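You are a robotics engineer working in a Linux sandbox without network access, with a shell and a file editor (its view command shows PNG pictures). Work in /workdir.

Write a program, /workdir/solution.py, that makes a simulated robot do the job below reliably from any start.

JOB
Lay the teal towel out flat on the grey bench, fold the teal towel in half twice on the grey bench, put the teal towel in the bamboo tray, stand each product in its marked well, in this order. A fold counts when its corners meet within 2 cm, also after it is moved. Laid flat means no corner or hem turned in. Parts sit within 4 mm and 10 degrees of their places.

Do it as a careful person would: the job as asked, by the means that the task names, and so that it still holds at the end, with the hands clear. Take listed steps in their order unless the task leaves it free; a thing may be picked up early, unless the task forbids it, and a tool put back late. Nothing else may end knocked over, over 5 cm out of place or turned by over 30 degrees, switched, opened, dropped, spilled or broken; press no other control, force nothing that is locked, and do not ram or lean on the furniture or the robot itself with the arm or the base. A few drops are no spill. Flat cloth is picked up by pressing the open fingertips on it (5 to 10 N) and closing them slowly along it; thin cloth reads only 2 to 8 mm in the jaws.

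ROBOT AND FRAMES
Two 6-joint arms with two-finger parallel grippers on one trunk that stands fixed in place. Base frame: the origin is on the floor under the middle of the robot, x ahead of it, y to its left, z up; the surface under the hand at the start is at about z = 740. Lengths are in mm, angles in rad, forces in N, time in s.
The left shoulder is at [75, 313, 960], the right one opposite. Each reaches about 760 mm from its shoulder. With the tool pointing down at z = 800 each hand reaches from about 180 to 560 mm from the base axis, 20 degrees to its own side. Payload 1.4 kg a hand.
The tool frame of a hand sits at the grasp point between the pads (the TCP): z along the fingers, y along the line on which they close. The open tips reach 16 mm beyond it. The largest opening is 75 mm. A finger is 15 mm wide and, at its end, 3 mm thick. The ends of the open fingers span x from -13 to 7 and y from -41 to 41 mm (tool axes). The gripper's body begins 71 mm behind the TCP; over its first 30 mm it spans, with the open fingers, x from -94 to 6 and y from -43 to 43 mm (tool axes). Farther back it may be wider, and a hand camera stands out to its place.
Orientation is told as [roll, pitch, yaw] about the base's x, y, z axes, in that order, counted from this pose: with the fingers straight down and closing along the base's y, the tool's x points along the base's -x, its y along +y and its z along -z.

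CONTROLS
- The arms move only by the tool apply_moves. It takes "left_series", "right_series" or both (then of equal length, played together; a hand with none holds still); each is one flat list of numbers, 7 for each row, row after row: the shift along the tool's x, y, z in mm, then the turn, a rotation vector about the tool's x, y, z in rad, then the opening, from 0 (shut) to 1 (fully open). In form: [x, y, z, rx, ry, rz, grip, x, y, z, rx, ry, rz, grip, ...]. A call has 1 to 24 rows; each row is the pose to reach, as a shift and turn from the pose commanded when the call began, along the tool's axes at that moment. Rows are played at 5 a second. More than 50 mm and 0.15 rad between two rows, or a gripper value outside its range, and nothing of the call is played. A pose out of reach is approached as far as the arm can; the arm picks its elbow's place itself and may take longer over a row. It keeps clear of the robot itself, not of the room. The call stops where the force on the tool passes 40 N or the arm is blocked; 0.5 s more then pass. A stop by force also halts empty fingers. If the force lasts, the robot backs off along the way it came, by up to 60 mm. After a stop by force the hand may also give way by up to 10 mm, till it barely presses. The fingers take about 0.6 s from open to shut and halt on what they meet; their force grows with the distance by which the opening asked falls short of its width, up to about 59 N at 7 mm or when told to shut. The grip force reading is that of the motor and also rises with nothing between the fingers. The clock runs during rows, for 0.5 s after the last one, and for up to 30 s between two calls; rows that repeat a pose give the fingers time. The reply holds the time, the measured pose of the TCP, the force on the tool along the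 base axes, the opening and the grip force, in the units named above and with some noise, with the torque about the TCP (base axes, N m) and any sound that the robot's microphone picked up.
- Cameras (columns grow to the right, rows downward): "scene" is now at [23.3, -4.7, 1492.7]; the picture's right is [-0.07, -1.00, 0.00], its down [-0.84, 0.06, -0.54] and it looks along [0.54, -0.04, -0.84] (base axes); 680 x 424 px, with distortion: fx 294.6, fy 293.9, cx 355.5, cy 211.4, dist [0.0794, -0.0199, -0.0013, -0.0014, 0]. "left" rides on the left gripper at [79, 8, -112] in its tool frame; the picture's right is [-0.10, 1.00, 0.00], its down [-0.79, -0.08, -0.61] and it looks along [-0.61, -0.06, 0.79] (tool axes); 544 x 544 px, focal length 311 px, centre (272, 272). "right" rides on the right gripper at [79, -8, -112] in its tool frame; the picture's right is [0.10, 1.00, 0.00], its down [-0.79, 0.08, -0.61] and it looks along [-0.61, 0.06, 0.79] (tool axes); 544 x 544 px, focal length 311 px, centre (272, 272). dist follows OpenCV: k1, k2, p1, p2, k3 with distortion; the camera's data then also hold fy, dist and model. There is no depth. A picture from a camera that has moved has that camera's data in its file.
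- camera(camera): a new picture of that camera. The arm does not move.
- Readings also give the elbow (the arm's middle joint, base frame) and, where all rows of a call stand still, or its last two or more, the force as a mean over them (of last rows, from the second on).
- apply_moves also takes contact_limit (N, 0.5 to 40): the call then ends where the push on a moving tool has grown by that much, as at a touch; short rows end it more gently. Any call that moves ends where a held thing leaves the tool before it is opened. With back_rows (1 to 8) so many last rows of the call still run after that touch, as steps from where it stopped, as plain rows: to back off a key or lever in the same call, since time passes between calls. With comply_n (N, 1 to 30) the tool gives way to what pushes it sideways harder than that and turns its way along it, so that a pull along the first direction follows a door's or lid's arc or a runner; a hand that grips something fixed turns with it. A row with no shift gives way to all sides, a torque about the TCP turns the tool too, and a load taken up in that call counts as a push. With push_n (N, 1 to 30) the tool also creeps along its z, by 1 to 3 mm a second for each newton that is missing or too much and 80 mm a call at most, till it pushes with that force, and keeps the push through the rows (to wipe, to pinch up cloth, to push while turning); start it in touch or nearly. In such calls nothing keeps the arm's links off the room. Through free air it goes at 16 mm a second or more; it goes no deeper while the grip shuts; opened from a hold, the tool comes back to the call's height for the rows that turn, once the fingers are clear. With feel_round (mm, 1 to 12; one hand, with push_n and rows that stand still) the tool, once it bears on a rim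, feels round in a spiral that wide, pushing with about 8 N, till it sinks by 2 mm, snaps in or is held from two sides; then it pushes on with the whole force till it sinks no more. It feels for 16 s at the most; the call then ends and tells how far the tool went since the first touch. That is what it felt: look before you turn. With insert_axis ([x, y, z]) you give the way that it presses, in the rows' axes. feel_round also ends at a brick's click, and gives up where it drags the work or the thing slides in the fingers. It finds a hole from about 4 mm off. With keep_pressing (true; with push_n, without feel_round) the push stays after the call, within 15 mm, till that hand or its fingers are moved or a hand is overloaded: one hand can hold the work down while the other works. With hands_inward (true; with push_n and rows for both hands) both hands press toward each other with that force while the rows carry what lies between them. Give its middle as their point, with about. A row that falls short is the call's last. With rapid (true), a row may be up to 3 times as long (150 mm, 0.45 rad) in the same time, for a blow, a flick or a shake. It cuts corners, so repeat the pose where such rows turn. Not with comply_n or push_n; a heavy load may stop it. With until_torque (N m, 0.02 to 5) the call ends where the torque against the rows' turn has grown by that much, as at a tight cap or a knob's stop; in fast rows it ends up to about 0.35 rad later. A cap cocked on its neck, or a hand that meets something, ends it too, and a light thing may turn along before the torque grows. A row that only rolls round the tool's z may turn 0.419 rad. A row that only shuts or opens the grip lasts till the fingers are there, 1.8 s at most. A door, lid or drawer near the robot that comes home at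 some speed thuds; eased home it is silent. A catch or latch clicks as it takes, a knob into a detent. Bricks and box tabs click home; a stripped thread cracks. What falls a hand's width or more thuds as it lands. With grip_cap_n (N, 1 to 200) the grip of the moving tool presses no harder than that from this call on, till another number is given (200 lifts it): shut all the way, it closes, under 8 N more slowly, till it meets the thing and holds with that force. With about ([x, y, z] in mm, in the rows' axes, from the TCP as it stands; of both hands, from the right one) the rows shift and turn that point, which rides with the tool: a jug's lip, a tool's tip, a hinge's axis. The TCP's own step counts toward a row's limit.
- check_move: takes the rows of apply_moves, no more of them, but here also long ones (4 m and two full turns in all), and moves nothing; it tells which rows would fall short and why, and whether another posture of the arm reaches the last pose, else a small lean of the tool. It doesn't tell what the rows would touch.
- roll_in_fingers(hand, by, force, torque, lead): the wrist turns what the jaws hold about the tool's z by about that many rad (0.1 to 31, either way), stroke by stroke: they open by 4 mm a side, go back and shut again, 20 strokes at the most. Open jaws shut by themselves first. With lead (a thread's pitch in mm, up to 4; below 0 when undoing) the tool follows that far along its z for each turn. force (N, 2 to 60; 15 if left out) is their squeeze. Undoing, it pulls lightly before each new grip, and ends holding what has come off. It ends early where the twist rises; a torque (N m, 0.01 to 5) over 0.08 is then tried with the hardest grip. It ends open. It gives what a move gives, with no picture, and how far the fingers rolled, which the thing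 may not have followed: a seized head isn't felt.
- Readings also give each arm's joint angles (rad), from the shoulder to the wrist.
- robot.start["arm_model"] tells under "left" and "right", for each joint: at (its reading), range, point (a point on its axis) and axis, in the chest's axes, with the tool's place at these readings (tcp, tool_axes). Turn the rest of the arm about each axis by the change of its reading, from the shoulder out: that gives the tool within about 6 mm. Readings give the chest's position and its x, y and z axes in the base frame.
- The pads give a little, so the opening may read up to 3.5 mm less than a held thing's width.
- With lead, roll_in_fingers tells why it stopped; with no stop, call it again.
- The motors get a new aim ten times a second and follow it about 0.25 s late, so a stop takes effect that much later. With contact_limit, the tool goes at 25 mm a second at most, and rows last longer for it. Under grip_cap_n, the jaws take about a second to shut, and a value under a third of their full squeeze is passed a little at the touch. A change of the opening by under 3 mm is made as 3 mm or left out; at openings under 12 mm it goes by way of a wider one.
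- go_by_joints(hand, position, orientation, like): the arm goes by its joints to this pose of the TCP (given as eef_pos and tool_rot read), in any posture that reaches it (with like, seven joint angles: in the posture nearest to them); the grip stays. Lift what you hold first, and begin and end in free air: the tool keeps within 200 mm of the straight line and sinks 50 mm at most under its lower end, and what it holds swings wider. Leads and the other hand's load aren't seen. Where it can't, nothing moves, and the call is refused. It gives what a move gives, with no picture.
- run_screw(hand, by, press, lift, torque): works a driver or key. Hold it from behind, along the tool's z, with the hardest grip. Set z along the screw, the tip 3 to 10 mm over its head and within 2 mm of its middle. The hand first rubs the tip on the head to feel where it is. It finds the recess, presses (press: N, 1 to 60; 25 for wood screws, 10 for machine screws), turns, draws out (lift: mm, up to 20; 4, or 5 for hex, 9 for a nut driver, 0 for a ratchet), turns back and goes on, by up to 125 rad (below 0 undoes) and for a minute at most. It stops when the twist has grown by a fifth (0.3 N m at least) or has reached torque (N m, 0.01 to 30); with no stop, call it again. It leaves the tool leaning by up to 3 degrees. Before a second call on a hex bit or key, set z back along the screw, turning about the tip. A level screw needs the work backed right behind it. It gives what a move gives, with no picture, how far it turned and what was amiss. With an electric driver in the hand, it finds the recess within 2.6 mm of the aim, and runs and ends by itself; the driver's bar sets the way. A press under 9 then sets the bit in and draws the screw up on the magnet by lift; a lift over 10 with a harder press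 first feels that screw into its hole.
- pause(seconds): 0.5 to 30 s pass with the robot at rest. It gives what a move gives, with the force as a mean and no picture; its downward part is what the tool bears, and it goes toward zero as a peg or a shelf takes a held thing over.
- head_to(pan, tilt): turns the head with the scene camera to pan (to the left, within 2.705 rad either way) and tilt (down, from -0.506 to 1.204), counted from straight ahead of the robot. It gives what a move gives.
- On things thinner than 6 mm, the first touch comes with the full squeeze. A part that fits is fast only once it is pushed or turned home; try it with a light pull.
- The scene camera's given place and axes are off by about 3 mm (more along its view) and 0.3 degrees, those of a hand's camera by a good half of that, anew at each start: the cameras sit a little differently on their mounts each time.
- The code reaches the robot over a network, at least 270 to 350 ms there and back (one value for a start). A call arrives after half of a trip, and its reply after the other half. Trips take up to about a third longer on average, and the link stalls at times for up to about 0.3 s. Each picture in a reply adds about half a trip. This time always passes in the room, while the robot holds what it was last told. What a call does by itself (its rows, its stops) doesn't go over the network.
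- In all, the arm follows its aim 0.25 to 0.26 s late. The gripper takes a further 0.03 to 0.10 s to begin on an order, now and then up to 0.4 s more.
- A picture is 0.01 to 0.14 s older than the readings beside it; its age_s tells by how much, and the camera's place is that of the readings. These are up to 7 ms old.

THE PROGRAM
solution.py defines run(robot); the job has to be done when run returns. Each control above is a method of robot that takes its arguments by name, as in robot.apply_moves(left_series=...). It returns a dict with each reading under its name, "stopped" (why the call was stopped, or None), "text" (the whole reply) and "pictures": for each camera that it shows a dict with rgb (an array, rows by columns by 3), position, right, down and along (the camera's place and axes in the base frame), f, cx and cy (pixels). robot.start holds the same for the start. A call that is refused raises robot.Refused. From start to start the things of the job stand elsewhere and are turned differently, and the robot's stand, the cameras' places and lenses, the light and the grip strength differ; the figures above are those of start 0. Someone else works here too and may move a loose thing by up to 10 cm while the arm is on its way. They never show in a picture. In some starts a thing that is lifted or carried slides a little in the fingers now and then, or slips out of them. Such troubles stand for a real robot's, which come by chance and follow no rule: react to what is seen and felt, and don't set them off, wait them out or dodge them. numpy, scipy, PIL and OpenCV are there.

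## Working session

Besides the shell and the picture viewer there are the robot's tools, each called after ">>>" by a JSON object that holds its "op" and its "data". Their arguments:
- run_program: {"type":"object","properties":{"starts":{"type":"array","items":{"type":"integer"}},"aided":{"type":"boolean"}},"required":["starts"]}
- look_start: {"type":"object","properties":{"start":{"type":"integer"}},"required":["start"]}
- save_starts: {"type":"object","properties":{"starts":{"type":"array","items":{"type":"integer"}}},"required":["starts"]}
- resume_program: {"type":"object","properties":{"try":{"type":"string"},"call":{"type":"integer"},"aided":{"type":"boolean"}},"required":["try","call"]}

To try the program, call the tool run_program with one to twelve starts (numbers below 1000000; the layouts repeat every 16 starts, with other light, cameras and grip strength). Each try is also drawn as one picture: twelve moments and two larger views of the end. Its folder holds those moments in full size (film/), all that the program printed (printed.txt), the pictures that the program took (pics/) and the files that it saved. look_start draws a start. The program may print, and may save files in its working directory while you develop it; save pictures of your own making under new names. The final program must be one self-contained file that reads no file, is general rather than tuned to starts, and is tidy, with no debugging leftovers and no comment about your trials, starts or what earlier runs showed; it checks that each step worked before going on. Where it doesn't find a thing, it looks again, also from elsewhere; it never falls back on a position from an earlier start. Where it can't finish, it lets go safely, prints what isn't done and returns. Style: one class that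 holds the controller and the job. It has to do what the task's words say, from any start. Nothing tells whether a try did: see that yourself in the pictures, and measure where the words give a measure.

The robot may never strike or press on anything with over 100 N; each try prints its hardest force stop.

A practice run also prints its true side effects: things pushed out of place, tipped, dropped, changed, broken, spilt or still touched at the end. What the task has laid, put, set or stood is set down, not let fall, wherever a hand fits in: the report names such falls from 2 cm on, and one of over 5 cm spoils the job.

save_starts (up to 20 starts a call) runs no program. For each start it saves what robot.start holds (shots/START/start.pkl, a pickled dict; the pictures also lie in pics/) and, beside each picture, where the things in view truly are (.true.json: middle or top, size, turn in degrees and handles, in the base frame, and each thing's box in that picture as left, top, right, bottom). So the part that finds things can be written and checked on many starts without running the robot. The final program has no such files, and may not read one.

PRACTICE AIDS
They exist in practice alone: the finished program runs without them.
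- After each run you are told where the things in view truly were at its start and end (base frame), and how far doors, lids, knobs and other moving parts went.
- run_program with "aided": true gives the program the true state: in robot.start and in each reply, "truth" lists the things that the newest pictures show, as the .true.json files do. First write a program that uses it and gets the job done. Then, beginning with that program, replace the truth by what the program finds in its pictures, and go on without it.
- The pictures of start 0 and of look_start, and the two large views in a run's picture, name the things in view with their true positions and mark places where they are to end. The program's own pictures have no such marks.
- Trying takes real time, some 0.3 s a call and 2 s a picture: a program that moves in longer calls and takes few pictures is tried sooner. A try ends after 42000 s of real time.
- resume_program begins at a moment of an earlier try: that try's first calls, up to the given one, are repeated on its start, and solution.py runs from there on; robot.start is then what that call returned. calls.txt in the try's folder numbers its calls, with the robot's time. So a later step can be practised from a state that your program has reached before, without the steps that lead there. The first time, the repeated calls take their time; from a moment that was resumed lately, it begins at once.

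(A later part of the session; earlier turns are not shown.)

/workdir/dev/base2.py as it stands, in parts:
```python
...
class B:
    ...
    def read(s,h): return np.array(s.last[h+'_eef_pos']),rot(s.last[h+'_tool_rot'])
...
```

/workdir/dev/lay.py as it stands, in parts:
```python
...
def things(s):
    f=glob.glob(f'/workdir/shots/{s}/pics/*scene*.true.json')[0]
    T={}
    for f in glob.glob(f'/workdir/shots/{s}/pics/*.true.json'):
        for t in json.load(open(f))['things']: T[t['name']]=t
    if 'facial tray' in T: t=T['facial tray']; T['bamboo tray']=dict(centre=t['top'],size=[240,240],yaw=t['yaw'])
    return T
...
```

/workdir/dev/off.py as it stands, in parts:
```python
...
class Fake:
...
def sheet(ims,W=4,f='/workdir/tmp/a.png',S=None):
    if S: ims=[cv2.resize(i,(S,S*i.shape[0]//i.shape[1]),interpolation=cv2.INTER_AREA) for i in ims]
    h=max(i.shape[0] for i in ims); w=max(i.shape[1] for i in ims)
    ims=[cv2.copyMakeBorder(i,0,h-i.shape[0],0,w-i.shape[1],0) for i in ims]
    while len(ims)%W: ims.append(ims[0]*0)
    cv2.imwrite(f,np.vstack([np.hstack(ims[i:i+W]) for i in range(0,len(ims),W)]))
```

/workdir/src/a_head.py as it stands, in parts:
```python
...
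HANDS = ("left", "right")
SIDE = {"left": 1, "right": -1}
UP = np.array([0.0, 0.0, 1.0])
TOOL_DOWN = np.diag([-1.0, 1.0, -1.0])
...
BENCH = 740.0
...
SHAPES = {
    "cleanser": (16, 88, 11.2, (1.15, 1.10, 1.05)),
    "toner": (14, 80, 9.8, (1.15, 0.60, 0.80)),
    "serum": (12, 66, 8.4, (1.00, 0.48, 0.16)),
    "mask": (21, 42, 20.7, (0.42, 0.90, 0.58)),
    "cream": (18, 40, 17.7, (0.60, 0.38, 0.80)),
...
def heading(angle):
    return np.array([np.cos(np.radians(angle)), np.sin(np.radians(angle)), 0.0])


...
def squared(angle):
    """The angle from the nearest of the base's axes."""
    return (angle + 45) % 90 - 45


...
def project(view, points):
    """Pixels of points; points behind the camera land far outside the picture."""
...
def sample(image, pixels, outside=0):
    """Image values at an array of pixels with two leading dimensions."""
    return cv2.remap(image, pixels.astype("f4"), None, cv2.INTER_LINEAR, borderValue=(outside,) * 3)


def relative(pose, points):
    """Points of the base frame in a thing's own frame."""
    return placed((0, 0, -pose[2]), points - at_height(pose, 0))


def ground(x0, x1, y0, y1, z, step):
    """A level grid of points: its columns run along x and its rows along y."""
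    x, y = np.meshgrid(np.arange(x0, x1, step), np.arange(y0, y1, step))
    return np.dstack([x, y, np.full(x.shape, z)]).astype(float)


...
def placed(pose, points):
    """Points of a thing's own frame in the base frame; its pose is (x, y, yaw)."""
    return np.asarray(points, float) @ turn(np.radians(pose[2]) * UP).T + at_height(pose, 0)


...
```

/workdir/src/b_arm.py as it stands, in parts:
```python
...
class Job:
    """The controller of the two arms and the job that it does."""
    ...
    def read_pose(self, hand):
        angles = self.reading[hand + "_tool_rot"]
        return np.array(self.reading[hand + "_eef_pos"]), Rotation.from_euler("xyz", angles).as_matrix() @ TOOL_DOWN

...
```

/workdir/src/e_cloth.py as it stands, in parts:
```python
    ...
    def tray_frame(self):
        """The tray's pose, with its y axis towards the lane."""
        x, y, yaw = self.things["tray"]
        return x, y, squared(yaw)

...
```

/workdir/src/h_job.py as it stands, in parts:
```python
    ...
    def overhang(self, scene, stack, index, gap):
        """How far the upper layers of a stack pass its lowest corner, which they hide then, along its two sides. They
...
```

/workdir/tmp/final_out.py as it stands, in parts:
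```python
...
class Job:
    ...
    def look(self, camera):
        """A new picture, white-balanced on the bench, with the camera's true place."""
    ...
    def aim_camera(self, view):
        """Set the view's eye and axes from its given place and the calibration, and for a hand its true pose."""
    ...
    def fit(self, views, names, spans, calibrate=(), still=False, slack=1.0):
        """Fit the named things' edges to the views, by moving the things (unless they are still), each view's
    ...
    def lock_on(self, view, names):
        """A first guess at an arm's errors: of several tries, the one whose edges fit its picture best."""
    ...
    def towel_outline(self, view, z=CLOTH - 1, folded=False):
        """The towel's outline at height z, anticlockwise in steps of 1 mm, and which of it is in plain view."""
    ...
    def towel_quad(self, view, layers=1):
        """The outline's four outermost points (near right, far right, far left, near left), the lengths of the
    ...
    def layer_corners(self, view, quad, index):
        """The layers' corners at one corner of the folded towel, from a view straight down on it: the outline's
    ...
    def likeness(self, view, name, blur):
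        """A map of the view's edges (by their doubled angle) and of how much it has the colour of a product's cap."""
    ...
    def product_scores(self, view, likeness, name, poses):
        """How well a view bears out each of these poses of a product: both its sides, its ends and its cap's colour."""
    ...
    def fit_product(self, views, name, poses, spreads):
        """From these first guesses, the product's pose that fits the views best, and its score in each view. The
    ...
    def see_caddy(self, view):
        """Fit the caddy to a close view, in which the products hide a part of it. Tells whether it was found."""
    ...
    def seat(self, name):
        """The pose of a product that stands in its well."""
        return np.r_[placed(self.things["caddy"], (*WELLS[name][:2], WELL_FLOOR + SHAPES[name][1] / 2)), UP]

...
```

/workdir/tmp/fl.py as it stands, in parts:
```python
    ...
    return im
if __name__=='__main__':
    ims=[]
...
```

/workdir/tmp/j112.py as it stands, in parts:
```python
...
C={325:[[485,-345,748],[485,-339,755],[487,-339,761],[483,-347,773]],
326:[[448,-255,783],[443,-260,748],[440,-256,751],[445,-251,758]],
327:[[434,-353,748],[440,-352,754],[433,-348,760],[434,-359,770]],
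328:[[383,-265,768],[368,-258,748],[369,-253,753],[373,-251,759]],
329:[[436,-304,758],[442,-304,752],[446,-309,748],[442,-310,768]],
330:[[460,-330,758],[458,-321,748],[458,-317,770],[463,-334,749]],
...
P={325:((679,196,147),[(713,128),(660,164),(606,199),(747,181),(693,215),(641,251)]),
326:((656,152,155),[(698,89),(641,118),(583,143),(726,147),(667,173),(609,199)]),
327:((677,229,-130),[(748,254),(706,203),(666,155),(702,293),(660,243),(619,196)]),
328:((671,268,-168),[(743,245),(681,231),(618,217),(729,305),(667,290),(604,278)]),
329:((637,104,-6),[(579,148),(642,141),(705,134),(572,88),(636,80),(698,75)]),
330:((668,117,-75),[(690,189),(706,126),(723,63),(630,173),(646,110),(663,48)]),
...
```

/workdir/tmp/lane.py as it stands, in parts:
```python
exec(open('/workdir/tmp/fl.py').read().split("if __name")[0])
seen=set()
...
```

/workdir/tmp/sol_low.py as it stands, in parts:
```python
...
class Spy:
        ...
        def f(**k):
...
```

```bash
cd /workdir && cat > tmp/sk.py <<'E'
import re,sys,glob,numpy as np
np.set_printoptions(linewidth=200)
for d in sorted(sum((glob.glob('runs/%s_*'%r) for r in sys.argv[1:]),[])):
    try: L=open(d+'/out.txt').read().split('\n')
    except: continue
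    last=None; st=False
    for i,l in enumerate(L):
        if 'stroke_stack' in l: st=True
        m=re.match(r'(\d+) cam scene (\S+) (\[\[.*\]\]) (\S+) (\S+)',l)
        if m:
            c=np.array(eval(m[3]),float)
            if st and last is not None:
                o=np.argsort(last[:,2]); a,b=last[o],c[o]; f=lambda v:str((v[...,:2]*[-1,1]).astype(int).tolist()).replace(' ','')
                t=' '.join(re.sub(r'(\.\d)\d+',r'\1',x).replace('PEEK f2 right','m') for x in L[i:i+9] if x.startswith(('PEEK f2','HID')))
                print(d[5:8],d[-3:],m[1],'before',f(a[1:]-a[0]).ljust(30),'moved',f(b-a).ljust(36),'d%.0f'%np.linalg.norm(b[:,None,:2]-b[:,:2],axis=-1).max(),t[:32])
            st=False; last=c
E
python3 tmp/sk.py 104 105 106 107 108 110 111; grep -c "pin" src_bak_103/e_cloth.py src_bak_106/e_cloth.py; grep -n "def stroke_stack" -A14 runs/105_*/solution.py | head -16 | cut -c40-
```

```text
104 237 107 before [[4,2],[-10,16],[-6,-2]]       moved [[29,-14],[29,-16],[63,-14],[41,-8]] d29 m 109 22.2
104 237 321 before [[21,-16],[-7,-3],[-11,10]]    moved [[25,-14],[31,-24],[26,-14],[31,-13]] d49 m 323 44.7
104 240 125 before [[3,7],[13,1],[-1,-8]]         moved [[17,-7],[17,-9],[18,-6],[20,2]]     d14 m 127 13.9
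104 241 108 before [[6,-7],[-8,3],[-17,6]]        moved [[22,-14],[22,-15],[25,-12],[27,-9]] d26 m 110 27.0
104 242 184 before [[9,-5],[12,-4],[-23,-4]]      moved [[18,-15],[18,-16],[18,-15],[37,-11]] d16 m 186 16.1
107 256 105 before [[3,3],[0,9],[-19,13]]         moved [[23,-11],[23,-12],[25,-13],[24,-4]] d28 m 107 28.4
107 257 126 before [[5,6],[6,15],[-7,-1]]         moved [[23,-9],[23,-10],[24,-5],[33,-1]]   d20 m 128 14.0
107 259 106 before [[6,2],[13,21],[2,-4]]         moved [[14,-4],[14,-5],[20,-4],[29,11]]    d28 m 108 11.8
107 261 132 before [[1,2],[14,-7],[-4,-1]]        moved [[23,-15],[22,-15],[22,-13],[22,-11]] d20 m 134 19.2
107 263 125 before [[1,2],[-6,-4],[-30,-1]]       moved [[34,-20],[35,-21],[42,-18],[46,-1]] d28 m 127 23.5
107 265 334 before [[8,-4],[-1,-13],[-7,-14]]     moved [[16,-7],[16,-9],[18,1],[19,3]]      d12 m 336 11.3
107 267 218 before [[21,0],[2,3],[1,8]]           moved [[17,-12],[19,-14],[18,-13],[28,-8]] d23 m 220 20.5
107 271 121 before [[7,6],[12,13],[1,2]]          moved [[13,-7],[13,-8],[15,-1],[22,4]]     d24 m 123 10.9
108 284 106 before [[4,3],[11,-13],[-8,-8]]       moved [[27,-16],[27,-18],[26,-15],[35,-11]] d16 m 108 13.8 HID 10.8 5.8
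108 287 127 before [[5,6],[11,6],[-5,0]]          moved [[15,-9],[16,-10],[17,-9],[24,-7]]   d14 m 129 12.0 HID 12.1 1.1
108 288 125 before [[4,0],[4,-14],[-11,-5]]       moved [[24,-16],[23,-16],[27,-14],[28,-12]] d18 m 127 16.9 HID 6.4 1.8
108 288 346 before [[4,-3],[9,-5],[-27,-8]]       moved [[23,-19],[22,-19],[23,-20],[37,-5]] d25 m 348 24.3 HID 9.4 1.4
108 290 125 before [[0,-6],[-1,-1],[-10,-16]]     moved [[25,-14],[27,-13],[29,-12],[28,-2]] d11 m 127 12.4 HID 4.6 1.1
110 286 126 before [[5,3],[6,6],[-7,-5]]          moved [[20,-11],[20,-12],[22,-12],[27,-7]] d10 m 128 11.6 HID 8.4 -0.9
110 289 105 before [[8,4],[8,-1],[-5,-8]]         moved [[22,-15],[20,-17],[24,-14],[26,-9]] d11 m 107 12.6 HID 9.9 -0.5
110 297 105 before [[9,-4],[2,-5],[-11,-11]]      moved [[15,-12],[15,-14],[17,-11],[24,-5]] d11 m 107 12.6 HID 9.0 0.5
110 302 105 before [[4,10],[16,13],[2,-2]]        moved [[20,-11],[20,-12],[23,-9],[32,0]]   d24 m 107 11.3 HID 12.0 5.6
111 312 114 before [[7,9],[6,7],[-5,-6]]          moved [[19,-4],[20,-6],[21,1],[27,10]]     d14 m 116 8.0
111 319 188 before [[8,-4],[8,0],[-18,0]]         moved [[19,-12],[19,-13],[19,-13],[34,-12]] d12 m 190 13.2
111 322 254 before [[3,-2],[0,-5],[-30,14]]       moved [[21,-18],[22,-20],[27,-21],[30,-12]] d39 m 256 35.3 HID 10.1 12.1
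111 322 418 before [[11,-5],[-10,-5],[-26,-4]]    moved [[24,-13],[23,-16],[17,-12],[15,-4]] d47 m 420 66.5 HID 13.1 -0.5
111 323 120 before [[11,3],[22,3],[11,-18]]       moved [[17,-7],[17,-9],[21,-4],[35,12]]    d29 m 122 8.7
111 323 338 before [[8,-2],[4,4],[-16,7]]         moved [[19,-14],[19,-15],[20,-14],[22,-6]] d28 m 340 25.7
111 324 129 before [[8,2],[7,7],[-6,-3]]          moved [[16,-10],[15,-10],[18,-7],[22,-4]]  d13 m 131 13.9
src_bak_103/e_cloth.py:15
src_bak_106/e_cloth.py:15

re its creases meet and stroke its top layer out towards the loose corners."""
 quad[2]), unit(quad[3] - quad[0])
an(0), BENCH + 20)
ahead * out + aside * side, BENCH + z)
 in ((0, 36, 30), (5, 38, 13), (76, 56, 13), (100, 62, 30))]
earing(-2 * out - side), 25)
 (out + side), leaning(facing(45), bearing(out + side), 20)
n({"right": (pin + 40 * UP, pin_R), "left": (way[0] + 30 * UP, R)}), opening=24):
pin, self.eased("right", pin, pin_R)[1])}, 24, 22)
p, R)} for p in way], step=8)



ts y axis towards the lane."""
```

```bash
cd /workdir && python3 -c "
import cv2,numpy as np
ims=[cv2.resize(cv2.imread('runs/113_start338/pics/%d_left.png'%n)[120:400,132:412],(400,400),interpolation=cv2.INTER_CUBIC) for n in (320,322,324,326,328,331,333,335,337,339,341,345)]
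cv2.imwrite('tmp/a.png',np.vstack([np.hstack(ims[i:i+4]) for i in (0,4,8)]))
"
```

```text
(no output)
```

View /workdir/tmp/a.png

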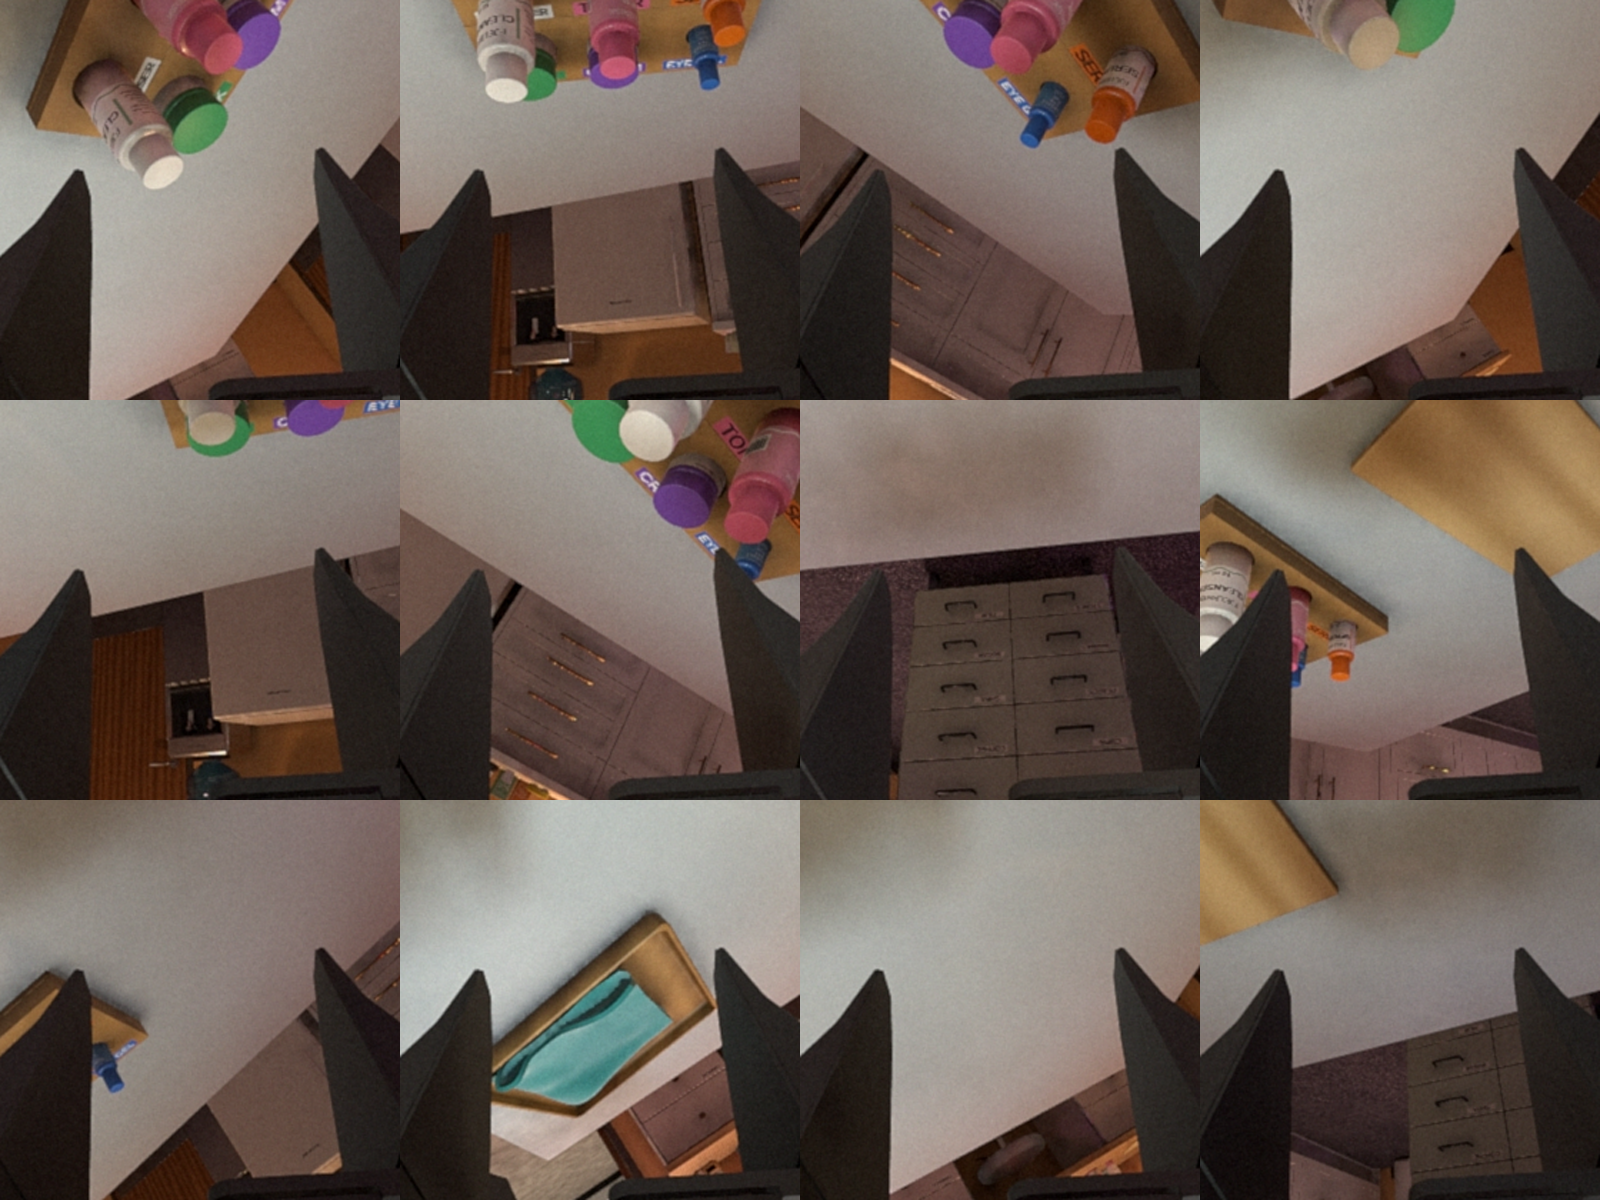

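```bash
cd /workdir; cat dev/off.py; cat runs/113_start338/pics/320_left.json; echo; cat runs/113_start338/pics/318_scene.json; echo; for s in 312 314 317 318 319 320 321 323 324; do cat runs/111_start$s/printed.txt | tr '\n' ' ' | grep -o "\[\[[^ ]*\]\] [0-9]* m[0-9]* c[0-9]* h[-0-9,]*" | tr '\n' ';'; echo; done; sed -n '/def find_bench/,$p' src/c_see.py | sed -n 18,140p
```

```text
"offline access to logged pictures"
import pickle,sys,glob,time,os
import numpy as np
np.set_printoptions(suppress=True,linewidth=200,precision=2)
exec(''.join(open(f).read() for f in sorted(glob.glob('/workdir/src/*.py'))))
class Fake:
    def __init__(s,st): s.start=st
    def camera(s,camera): return s.nxt
def views_of(run,job=None):
    st,log=pickle.load(open(f'/workdir/runs/{run}/log.pkl','rb')); f=Fake(st); j=job or Job(f if 'left_eef_pos' in st else Fake(next(q[2] for q in log if 'left_eef_pos' in q[2]))); j.robot=f; V=[]; T={}
    for i,(n,k,r,*_) in enumerate(log):
        if 'left_eef_pos' in r: j.reading=r
        if n=='camera':
            f.nxt=r; v=j.look(k['camera']); v['n']=i+1; v['truth']={t['name']:t for t in r.get('truth',[])}; V.append(v); T.update(v['truth'])
    return j,V,T
def show(v,k=1):
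    im=(v['rgb'][...,::-1]*190).clip(0,255).astype('u1')
    return cv2.resize(im,None,fx=k,fy=k,interpolation=cv2.INTER_CUBIC) if k!=1 else im.copy()
def sheet(ims,W=4,f='/workdir/tmp/a.png',S=None):
    if S: ims=[cv2.resize(i,(S,S*i.shape[0]//i.shape[1]),interpolation=cv2.INTER_AREA) for i in ims]
    h=max(i.shape[0] for i in ims); w=max(i.shape[1] for i in ims)
    ims=[cv2.copyMakeBorder(i,0,h-i.shape[0],0,w-i.shape[1],0) for i in ims]
    while len(ims)%W: ims.append(ims[0]*0)
    cv2.imwrite(f,np.vstack([np.hstack(ims[i:i+W]) for i in range(0,len(ims),W)]))
{"position": [481.6, 247.5, 963.7], "right": [0.7847, 0.3446, 0.5152], "down": [-0.2149, -0.6284, 0.7476], "along": [0.5814, -0.6974, -0.4191], "f": 311.3, "cx": 272.0, "cy": 272.0, "age_s": 0.043}
{"position": [28.8, -4.7, 1499.2], "right": [-0.0636, -0.998, 0.0], "down": [-0.7887, 0.0503, -0.6127], "along": [0.6114, -0.039, -0.7903], "f": 256.9, "cx": 355.5, "cy": 211.4, "fy": 256.3, "dist": [0.0794, -0.0199, -0.0013, -0.0014, 0], "model": "radial", "age_s": 0.046}
[[9,7],[8,5],[-6,-4]] 19 m20 c34 h9,2;[[10,5],[11,9],[5,7]] 14 m8 c20 h10,4;[[11,7],[12,9],[6,6]] 15 m9 c17 h6,8;
[[-1,8],[-6,-5],[-18,8]] 20 m16 c20 h12,6;[[-1,8],[2,-1],[-20,11]] 25 m26 c12 h9,10;[[-2,7],[5,-1],[-13,12]] 22 m23 c12 h-3,12;
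[[9,-2],[7,6],[1,2]] 9 m9 c10 h10,9;[[7,-2],[7,8],[-7,5]] 16 m15 c12 h2,14;[[4,-2],[3,8],[-4,5]] 10 m10 c13 h0,14;
[[1,4],[6,-2],[-10,-11]] 19 m8 c11 h12,0;[[4,3],[10,3],[-12,-1]] 22 m19 c7 h6,4;[[-1,4],[-1,2],[0,-4]] 8 m10 c4 h-18,14;
[[8,-5],[8,-1],[-18,1]] 26 m25 c7 h6,2;[[8,-5],[8,-1],[-3,0]] 12 m13 c6 h7,0;[[4,-3],[4,1],[-10,4]] 16 m17 c8 h-1,11;[[5,-3],[4,2],[-5,2]] 11 m10 c6 h-7,13;
[[5,5],[6,6],[-9,3]] 15 m16 c8 h7,5;[[0,4],[-1,7],[-10,4]] 10 m11 c7 h0,14;
[[3,3],[8,-4],[-3,-3]] 11 m11 c4 h10,-0;[[4,3],[7,0],[1,2]] 7 m9 c5 h7,6;
[[11,1],[22,-1],[8,-20]] 24 m24 c24 h16,-2;[[11,0],[27,3],[29,-3]] 29 m9 c4 h11,-1;[[10,0],[31,8],[29,3]] 32 m8 c5 h3,18;[[8,-2],[4,4],[-16,7]] 26 m23 c4 h8,9;[[8,-2],[5,4],[-14,14]] 28 m26 c18 h6,8;
[[8,2],[7,7],[-6,-3]] 16 m18 c11 h10,8;[[7,2],[9,10],[0,3]] 13 m14 c8 h9,6;[[9,3],[9,10],[-5,8]] 14 m14 c7 h7,9;[[8,2],[8,10],[-5,8]] 13 m12 c8 h5,8;

    def find_wooden(self, view, name):
        """The pose of the tray or the caddy that fits a level view of the bench best, near the last one if any."""
        scale = 0.4

        def detail(rgb):
            log = np.log(rgb.astype("f4") + 0.06)
            layers = np.dstack([log.mean(2), 1.5 * (log[..., 0] - log[..., 1]), 1.5 * (log[..., 2] - log[..., 1])])
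            wide = 12 if name == "caddy" else 30
            return cv2.GaussianBlur(layers, (0, 0), 2 * scale) - cv2.GaussianBlur(layers, (0, 0), wide * scale)

        size = 270 if name == "caddy" else 370
        window = (100, 1000, -750, 650)
        if name in self.things:
            window = self.things[name][[0, 0, 1, 1]] + np.array([-1, 1, -1, 1]) * (size / 2 + 115)
        grid = ground(*window, CADDY_TOP, 1 / scale)
        level = detail(sample(view["rgb"], project(view, grid), 0.8))
        patch = ground(-size / 2, size / 2, -size / 2, size / 2, 0, 1 / scale)
        best = (-1, None)
        for yaw in range(0, 360 if name == "caddy" else 90, 5):
            x, y, _ = np.moveaxis(placed((0, 0, -yaw), patch), -1, 0)
            model = np.full(patch.shape, 0.9)
            model[(abs(x) < 100) & (abs(y) < 65) if name == "caddy" else np.maximum(abs(x), abs(y)) < 120] = WOOD
            for well_x, well_y, radius, colour in WELLS.values() if name == "caddy" else ():
                model[np.hypot(x - well_x, y - well_y) < radius] = WOOD / 2
                model[(abs(x - well_x) < 25.5) & (abs(y - label_row(well_y)) < 6)] = colour
            _, score, _, (column, row) = cv2.minMaxLoc(cv2.matchTemplate(level, detail(model), cv2.TM_CCORR_NORMED))
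            if score > best[0]:
                best = score, np.array([*(grid[row, column, :2] + size / 2), yaw], float)
        return best[1]

    # -------------------------------------------------------------- calibrating

    def viewpoint(self, hand, target, distance, yaw=0, tilt=20, roll=0):
        """A pose from which the hand's camera sees the target clear of the fingers; yaw counts from the arm."""
        R = facing(bearing(target - arm_base(hand)) + yaw, tilt, roll)
        return target - R @ (distance * np.array([-0.22, 0, 0.975]) + [79, 8 * SIDE[hand], -112]), R

    def follow(self, view, name):
        """Find the tray or the caddy anew, unless it fits the picture better where it was. Tells whether it fits."""
        guesses = [(self.find_wooden(view, name), 0)]
        if name in self.things:
            guesses.append((self.things[name], 0.05))
        fits = []
        for self.things[name], favour in guesses:
            fits.append((self.fit([view], [name], (4, 4, 2))[0] + favour, self.things[name]))
        self.things[name] = max(fits, key=lambda fit: fit[0])[1]
        return self.fit([view], [name], (4, 2))[0] > 0.45 - 0.025 * len(self.stood)  # the products hide edges

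    def survey(self, names=("tray", "caddy")):
        """Find the tray or the caddy in the scene camera's picture, if need be with the head turned aside."""
        pan, tilt = self.head
        known = {name: pose.copy() for name, pose in self.things.items()}
        for aside in (0, 0.3, -0.3):
            if aside:
                self.reading = self.robot.head_to(pan=pan + aside, tilt=tilt)
            view = self.overlook()
            if "bench" not in self.things:
                known["bench"] = self.things["bench"] = self.find_bench(view)
            missing = [name for name in names if not self.follow(view, name)]
            if not missing:
                break
            self.things = {name: pose.copy() for name, pose in known.items()}
        if aside:
            self.reading = self.robot.head_to(pan=pan, tilt=tilt)
        if missing:
            raise Unfinished(f"the {missing[0]} isn't to be seen")
        return view

    def calibrate(self):
        """Measure both arms' errors and the cameras' mounts from a few pictures of the furniture."""
        views = [self.survey()]
        self.fit(views, FURNITURE, (4, 4, 2))
        targets = {"left": at_height(self.things["caddy"], 760), "right": at_height(self.things["tray"], 760)}
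        angles = {"left": [(340, 0, 35, 0), (280, -60, 20, 30), (280, 60, 20, -30)],
                  "right": [(330, 0, 10, 0), (300, 80, 10, -20), (320, -40, 20, 20)]}
        for i in range(3):
            self.travel({hand: self.viewpoint(hand, targets[hand], *angles[hand][i]) for hand in HANDS})
            for hand in HANDS:
                views.append(self.look(hand))
                if i == 0:
                    self.lock_on(views[-1], FURNITURE)
        return self.fit(views, FURNITURE, (14, 8, 5, 3, 2, 2), HANDS + ("scene",))
```

```bash
cd /workdir && cat > tmp/cl.py <<'E'
"views from the pictures of clean runs"
exec(open('/workdir/tmp/fl.py').read().split("if __name__")[0])
import json
ST=pickle.load(open('/workdir/runs/111_start312/log.pkl','rb'))[0]
def pics(run):
    fs=glob.glob('/workdir/runs/%s/pics/*.png'%run.replace('_','_start'))
    return sorted((int(f.split('/')[-1].split('_')[0]),f.split('_')[-1][:-4],f) for f in fs)
def job(): return Job(Fake(ST))
def load(j,f):
    p=json.load(open(f[:-3]+'json')); p['rgb']=cv2.imread(f)[...,::-1]; cam=f.split('_')[-1][:-4]
    r=dict(ST)
    for h in HANDS: r[h+'_eef_pos']=[260,470*SIDE[h],960]; r[h+'_tool_rot']=[0,0,0]
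    if cam in HANDS:
        s=SIDE[cam]; M=np.array([[-0.1*s,1,0],[-0.79,-0.08*s,-0.61],[-0.61,-0.06*s,0.79]]).T
        R=Rotation.from_matrix(np.array([p[a] for a in ('right','down','along')]).T@np.linalg.inv(M)).as_matrix()
        r[cam+'_eef_pos']=np.array(p['position'])-R@[79,8*s,-112]; r[cam+'_tool_rot']=Rotation.from_matrix(R@TOOL_DOWN).as_euler('xyz')
    j.reading=r; j.robot.nxt={'pictures':{cam:p}}
    return j.look(cam)
E
cat > tmp/m338.py <<'E'
exec(open('/workdir/tmp/cl.py').read())
Fake.p=Fake.found=lambda *a:0
for run,cad,ns in (('113_338',(654,155,75),(320,322,324,326,328,331)),('113_337',(634,233,106),None),('112_335',(666,119,67),None),('112_334',(661,205,88),None)):
    j=job(); P=pics(run); L=[(n,f) for n,c,f in P if c=='left']
    j.things={'caddy':np.array(cad,float),'bench':np.array([600,-55,0.]),'tray':np.array([348,-349,15.])}
    V=[load(j,f) for n,f in L[1:4]]; j.lock_on(V[0],['caddy','bench'])
    for v in V: j.aim_camera(v)
    print(run,j.fit(V,['caddy','bench'],(14,8,5,3,2,2),['left']))
    j.products={n:j.seat(n) for n in SHAPES}; j.stood=set(SHAPES)
    W=[load(j,f) for n,f in L if n in ns] if ns else [load(j,f) for n,f in L[-3:]]
    print([j.see_caddy(v) for v in W[:3]],j.things['caddy'])
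    for name in SHAPES:
        pose,sc=j.fit_product(W,name,np.array([j.seat(name)]*2),(2.5,1.2))
        top=j.seat(name)[:3]+SHAPES[name][1]/2*UP+0.7*SHAPES[name][2]*np.array([[heading(a) for a in range(0,360,30)]])
        print(' ',name.ljust(9),(pose-j.seat(name))[:3].round(1),sc,'cap',np.array([sample(j.likeness(v,name,1),project(v,top))[...,2].mean() for v in W]),'empty',np.array([sample(j.likeness(v,name,1),project(v,top))[...,2].mean() for v in V]),np.array([j.product_scores(v,j.likeness(v,name,1.08),name,j.seat(name)+np.c_[np.random.normal(0,2,(500,3)),np.zeros((500,3))]).max() for v in V]))
E
sed -n '/def read_pose/,/def true_pose/p' src/b_arm.py; time python3 tmp/m338.py
```

```text
    def read_pose(self, hand):
        angles = self.reading[hand + "_tool_rot"]
        return np.array(self.reading[hand + "_eef_pos"]), Rotation.from_euler("xyz", angles).as_matrix() @ TOOL_DOWN

    def true_pose(self, hand, p, R):
113_338 [0.98 0.97 0.98]
[True, True, True] [651.68 156.2   75.07]
  cleanser  [ 1.5 -1.   0.6] [0.3  0.35 0.46 0.27 0.47 0.49] cap [1.   0.98 0.98 0.88 0.98 1.  ] empty [0.78 0.96 0.31] [-0.02  0.05  0.09]
  toner     [ 2.4 -0.8 -0.4] [0.26 0.4  0.45 0.06 0.39 0.3 ] cap [0.83 0.98 0.81 0.75 0.76 0.66] empty [0.09 0.02 0.02] [0.01 0.01 0.01]
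  serum     [ 1.8  0.  -2.2] [0.13 0.33 0.41 0.   0.37 0.44] cap [0.51 0.55 0.23 0.   0.33 0.34] empty [0.01 0.02 0.  ] [0.01 0.   0.01]
  mask      [0.5 1.7 0.4] [ 0.17 -0.04  0.1   0.    0.11  0.  ] cap [0.76 0.45 0.58 0.78 0.56 0.79] empty [0.07 0.02 0.06] [0.05 0.02 0.03]
  cream     [-2.  -2.3 -0.5] [ 0.05  0.07  0.12  0.21 -0.    0.56] cap [0.89 0.59 0.94 0.99 0.82 0.92] empty [0.06 0.04 0.09] [0.04 0.04 0.04]
  eye gel   [-0.6  0.3  0.6] [0.4  0.4  0.42 0.   0.44 0.  ] cap [0.52 0.49 0.53 0.   0.45 0.  ] empty [0.01 0.01 0.01] [-0.    0.01  0.  ]
113_337 [0.97 0.99 0.99]
[True, True, True] [634.57 233.69 106.28]
  cleanser  [-1.  -0.8 -0.4] [0.3  0.24 0.41] cap [0.99 0.98 0.97] empty [0.98 0.96 0.97] [ 0.06  0.07 -0.  ]
  toner     [-0.5  0.3  0.8] [0.42 0.39 0.51] cap [0.89 0.92 0.99] empty [0.02 0.03 0.05] [0.   0.02 0.01]
  serum     [-3.4 -1.8 -2. ] [0.42 0.26 0.35] cap [0.42 0.18 0.35] empty [0.03 0.01 0.08] [-0.    0.02  0.  ]
  mask      [-1.6 -0.2  0.6] [0.38 0.4  0.11] cap [0.95 0.95 0.97] empty [0.03 0.03 0.03] [0.04 0.02 0.02]
  cream     [ 3.2 -1.9 -1.2] [0.51 0.07 0.12] cap [0.99 0.96 0.71] empty [0.04 0.03 0.1 ] [0.03 0.02 0.05]
  eye gel   [ 1.8 -0.1 -1.2] [0.55 0.15 0.45] cap [0.41 0.45 0.61] empty [0.01 0.01 0.01] [0.   0.01 0.01]
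112_335 [0.97 0.97 0.99]
[True, True, True] [663.54 117.81  66.94]
  cleanser  [-0.1 -0.9  0.5] [0.43 0.48 0.43] cap [0.99 0.97 0.84] empty [0.7  0.96 0.23] [-0.01  0.    0.  ]
  toner     [ 4.3  2.  -0.4] [0.54 0.44 0.05] cap [0.83 0.75 0.9 ] empty [0.08 0.03 0.02] [0.01 0.   0.01]
  serum     [ 2.3  1.6 -2.5] [0.41 0.39 0.  ] cap [0.43 0.19 0.  ] empty [0.01 0.02 0.  ] [ 0.01 -0.    0.01]
  mask      [-4.1  1.2  2.1] [0.03 0.14 0.03] cap [0.46 0.6  0.68] empty [0.07 0.03 0.09] [0.04 0.02 0.04]
  cream     [ 0.5  0.2 -0.7] [0.04 0.51 0.24] cap [0.67 0.97 0.99] empty [0.06 0.07 0.06] [0.05 0.05 0.05]
  eye gel   [ 4.2  1.7 -3.9] [0.45 0.46 0.  ] cap [0.42 0.39 0.  ] empty [0.01 0.01 0.01] [-0.01  0.   -0.  ]
112_334 [0.97 0.97 0.99]
[True, True, True] [666.7  206.51  87.56]
  cleanser  [ 0.8 -1.4  0.6] [0.28 0.39 0.33] cap [0.88 0.96 0.88] empty [0.96 0.97 0.49] [ 0.    0.04 -0.  ]
  toner     [ 1.8 -0.5  0.7] [0.35 0.41 0.47] cap [0.76 0.96 0.98] empty [0.1  0.02 0.05] [0.   0.01 0.  ]
  serum     [ 2.6  3.  -1.6] [0.17 0.45 0.44] cap [0.55 0.33 0.44] empty [0.04 0.02 0.01] [0.01 0.01 0.  ]
  mask      [-0.2  1.7 -1.1] [0.18 0.08 0.03] cap [0.9  0.69 0.62] empty [0.06 0.03 0.11] [0.04 0.03 0.04]
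  cream     [ 4.6 -1.6 -2.6] [0.36 0.1  0.07] cap [0.99 0.62 0.76] empty [0.07 0.1  0.06] [0.04 0.03 0.04]
  eye gel   [ 0.2  1.2 -1.9] [0.55 0.13 0.47] cap [0.3  0.31 0.4 ] empty [0.01 0.01 0.01] [-0.    0.01 -0.  ]
real	0m14.357s
user	0m14.330s
sys	0m0.156s
```

```bash
cd /workdir && cat > tmp/fin.py <<'E'
exec(open('/workdir/tmp/cl.py').read())
Fake.p=Fake.tw=lambda *a:0
exec(open('/workdir/tmp/j112.py').read().split('W={')[0])
C.update({337:[[429,-249,749],[432,-241,754],[431,-241,760],[435,-249,776]],338:[[377,-231,750],[372,-227,755],[380,-225,762],[383,-237,776]],
339:[[543,-368,750],[539,-367,755],[542,-367,761],[538,-371,782]],340:[[401,-321,748],[400,-312,754],[407,-310,759],[408,-314,768]],
341:[[490,-337,753],[488,-338,748],[488,-345,786],[491,-334,757]],342:[[443,-279,747],[440,-274,748],[445,-251,759],[433,-246,772]],
343:[[426,-347,748],[429,-346,754],[428,-346,760],[426,-357,779]],344:[[364,-295,748],[369,-285,756],[372,-275,757],[365,-285,783]],
345:[[447,-300,748],[443,-297,752],[448,-296,757],[451,-306,769]],346:[[444,-327,748],[447,-326,754],[460,-321,760],[454,-336,775]],
347:[[394,-228,753],[390,-224,756],[400,-233,778],[390,-225,749]],348:[[561,-360,752],[559,-356,757],[550,-351,762],[554,-362,763]]})
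TR={325:(401,-437,-100),326:(407,-379,-73),327:(343,-437,-107),328:(341,-383,-69),329:(382,-419,-87),330:(419,-454,-70),331:(324,-349,-85),332:(449,-420,-120),333:(362,-255,-110),334:(447,-448,-80),335:(351,-432,-81),336:(400,-407,-111),
337:(405,-368,-71),338:(348,-349,-75),339:(434,-433,-121),340:(365,-434,-77),341:(401,-432,-100),342:(407,-380,-73),343:(343,-437,-107),344:(355,-404,-66),345:(383,-410,-88),346:(419,-454,-70),347:(324,-342,-85),348:(448,-420,-120)}
if __name__=='__main__':
  ims=[]
  for s in C:
    run='%d_%d'%(112+(s>336),s); P=pics(run); j=job(); f=np.array([*TR[s][:2],squared(TR[s][2])],float)
    k=max(i for i,p in enumerate(P) if p[1]=='right')
    j.things={'tray':f.copy()}; sc=load(j,P[k-1][2]); j.fit([sc],['tray'],(4,4,2),still=True,slack=3)
    st=j.towel_quad(sc,4)[0]; st=np.roll(st,2-(st@heading(45+f[2])).argmax(),0)
    v=load(j,P[k][2]); j.lock_on(v,['tray']); q=st*(1,1,0)+762*UP
    cs=j.layer_corners(v,q,2); gap=np.linalg.norm(cs[:,None]-cs,axis=2).max()*.84
    j.fit([v],['tray'],(14,8,5,3)); top=relative(j.tray_frame(),cs[-1]); lag,aside=j.overhang(sc,st,2,gap)
    c=relative(f,np.array(C[s],float)); c=c[np.argsort(c[:,2])]
    o=relative(f,j.towel_outline(sc,BENCH+12)[0]); 
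    print(s,'y',c[:,1].round().astype(int),'x',(c[:,0]-c[0,0]).round().astype(int),'z',int(c[3,2]-745),'d%.0f'%np.linalg.norm(c[:,None,:2]-c[:,:2],axis=-1).max(),'m%.0f lag%.0f as%.0f top%.0f crease%.0f'%(gap,lag,aside,top[1],o[o[:,0]>o[:,0].max()-55,1].min()),'vis',(relative(j.tray_frame(),cs).max(0)-top)[:2].round(),'est%.0f'%max(gap,np.hypot(max(lag+5,top[1]-102,0),max(aside+min(lag,0)-3,0))))
    g=placed(f,ground(-130,130,-130,130,760,1).transpose(1,0,2)[::-1,::-1]); im=np.ascontiguousarray((sample(sc['rgb'],project(sc,g))[...,::-1]*290).clip(0,255).astype('u1')); cv2.putText(im,str(s),(200,20),0,0.6,(0,0,255),2); ims.append(im)
  sheet(ims,6)
E
time python3 tmp/fin.py
```

```text
325 y [105 111 111 103] x [ 0 -1  1 -2] z 28 d9 m10 lag-2 as9 top102 crease-44 vis [ 7. 10.] est10
326 y [103 108 111 107] x [ 0 -2  5  6] z 38 d9 m7 lag-7 as16 top105 crease-38 vis [4. 8.] est7
327 y [107 110 111 101] x [ 0  5 -2  2] z 25 d11 m12 lag5 as8 top98 crease-47 vis [ 8. 14.] est12
328 y [107 111 112  95] x [ 0  3  7 11] z 23 d18 m17 lag3 as14 top91 crease-50 vis [ 5. 21.] est17
329 y [106 112 112 106] x [  0  -4 -10  -4] z 22 d11 m9 lag7 as5 top103 crease-50 vis [ 9. 10.] est12
330 y [112  98 102 115] x [ 0  0 -1  1] z 24 d18 m5 lag1 as7 top114 crease-48 vis [5. 2.] est13
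331 y [108 111 112 100] x [0 0 3 8] z 35 d13 m13 lag-1 as9 top99 crease-44 vis [ 5. 14.] est13
332 y [110 111 111 100] x [ 0 -1 -1 -2] z 39 d11 m13 lag-5 as13 top98 crease-39 vis [ 8. 15.] est13
333 y [109 111 111 102] x [ 0 -8 -1  1] z 30 d13 m11 lag2 as14 top100 crease-46 vis [ 3. 13.] est13
334 y [109 112 112 103] x [ 0  6 12 12] z 20 d14 m10 lag-16 as13 top100 crease-30 vis [ 3. 12.] est10
335 y [102 110 110 104] x [ 0 -2  0 -1] z 27 d9 m9 lag4 as6 top103 crease-50 vis [ 4. 11.] est9
336 y [111 111 111 102] x [ 0 -1  2 14] z 22 d17 m13 lag-3 as18 top101 crease-42 vis [ 5. 11.] est13
337 y [105 111 112 103] x [0 5 4 6] z 31 d9 m10 lag1 as8 top101 crease-47 vis [ 3. 12.] est10
338 y [106 112 111  99] x [ 0 -4  4  4] z 31 d15 m11 lag-1 as12 top99 crease-45 vis [ 5. 13.] est11
339 y [112 111 112 107] x [ 0 -4 -1 -3] z 36 d6 m8 lag-5 as19 top103 crease-38 vis [7. 9.] est11
340 y [102 111 111 107] x [0 1 8 8] z 23 d13 m5 lag5 as11 top107 crease-48 vis [4. 5.] est13
341 y [108 109 112 101] x [0 2 2 1] z 41 d11 m9 lag-4 as11 top102 crease-41 vis [ 6. 10.] est9
342 y [ 86  92 112 121] x [ 0 -1 10  0] z 27 d34 m12 lag-5 as17 top116 crease-39 vis [14.  5.] est17
343 y [110 112 112 101] x [0 3 2 3] z 34 d11 m12 lag3 as11 top98 crease-48 vis [ 3. 15.] est12
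344 y [ 96 103 111 105] x [ 0  9 15  5] z 38 d22 m12 lag5 as10 top104 crease-50 vis [12.  9.] est12
345 y [108 111 112 102] x [ 0 -4  1  4] z 24 d12 m11 lag4 as12 top100 crease-49 vis [ 3. 13.] est13
346 y [111 111 111  99] x [ 0  3 17  6] z 29 d17 m15 lag1 as18 top99 crease-48 vis [12. 14.] est16
347 y [111 107 112 102] x [0 4 0 9] z 33 d13 m13 lag0 as11 top101 crease-45 vis [ 4. 11.] est13
348 y [108 111 111 103] x [  0  -4 -14  -5] z 18 d14 m9 lag6 as5 top100 crease-43 vis [ 7. 11.] est12
real	0m8.122s
user	0m7.859s
sys	0m0.759s
```

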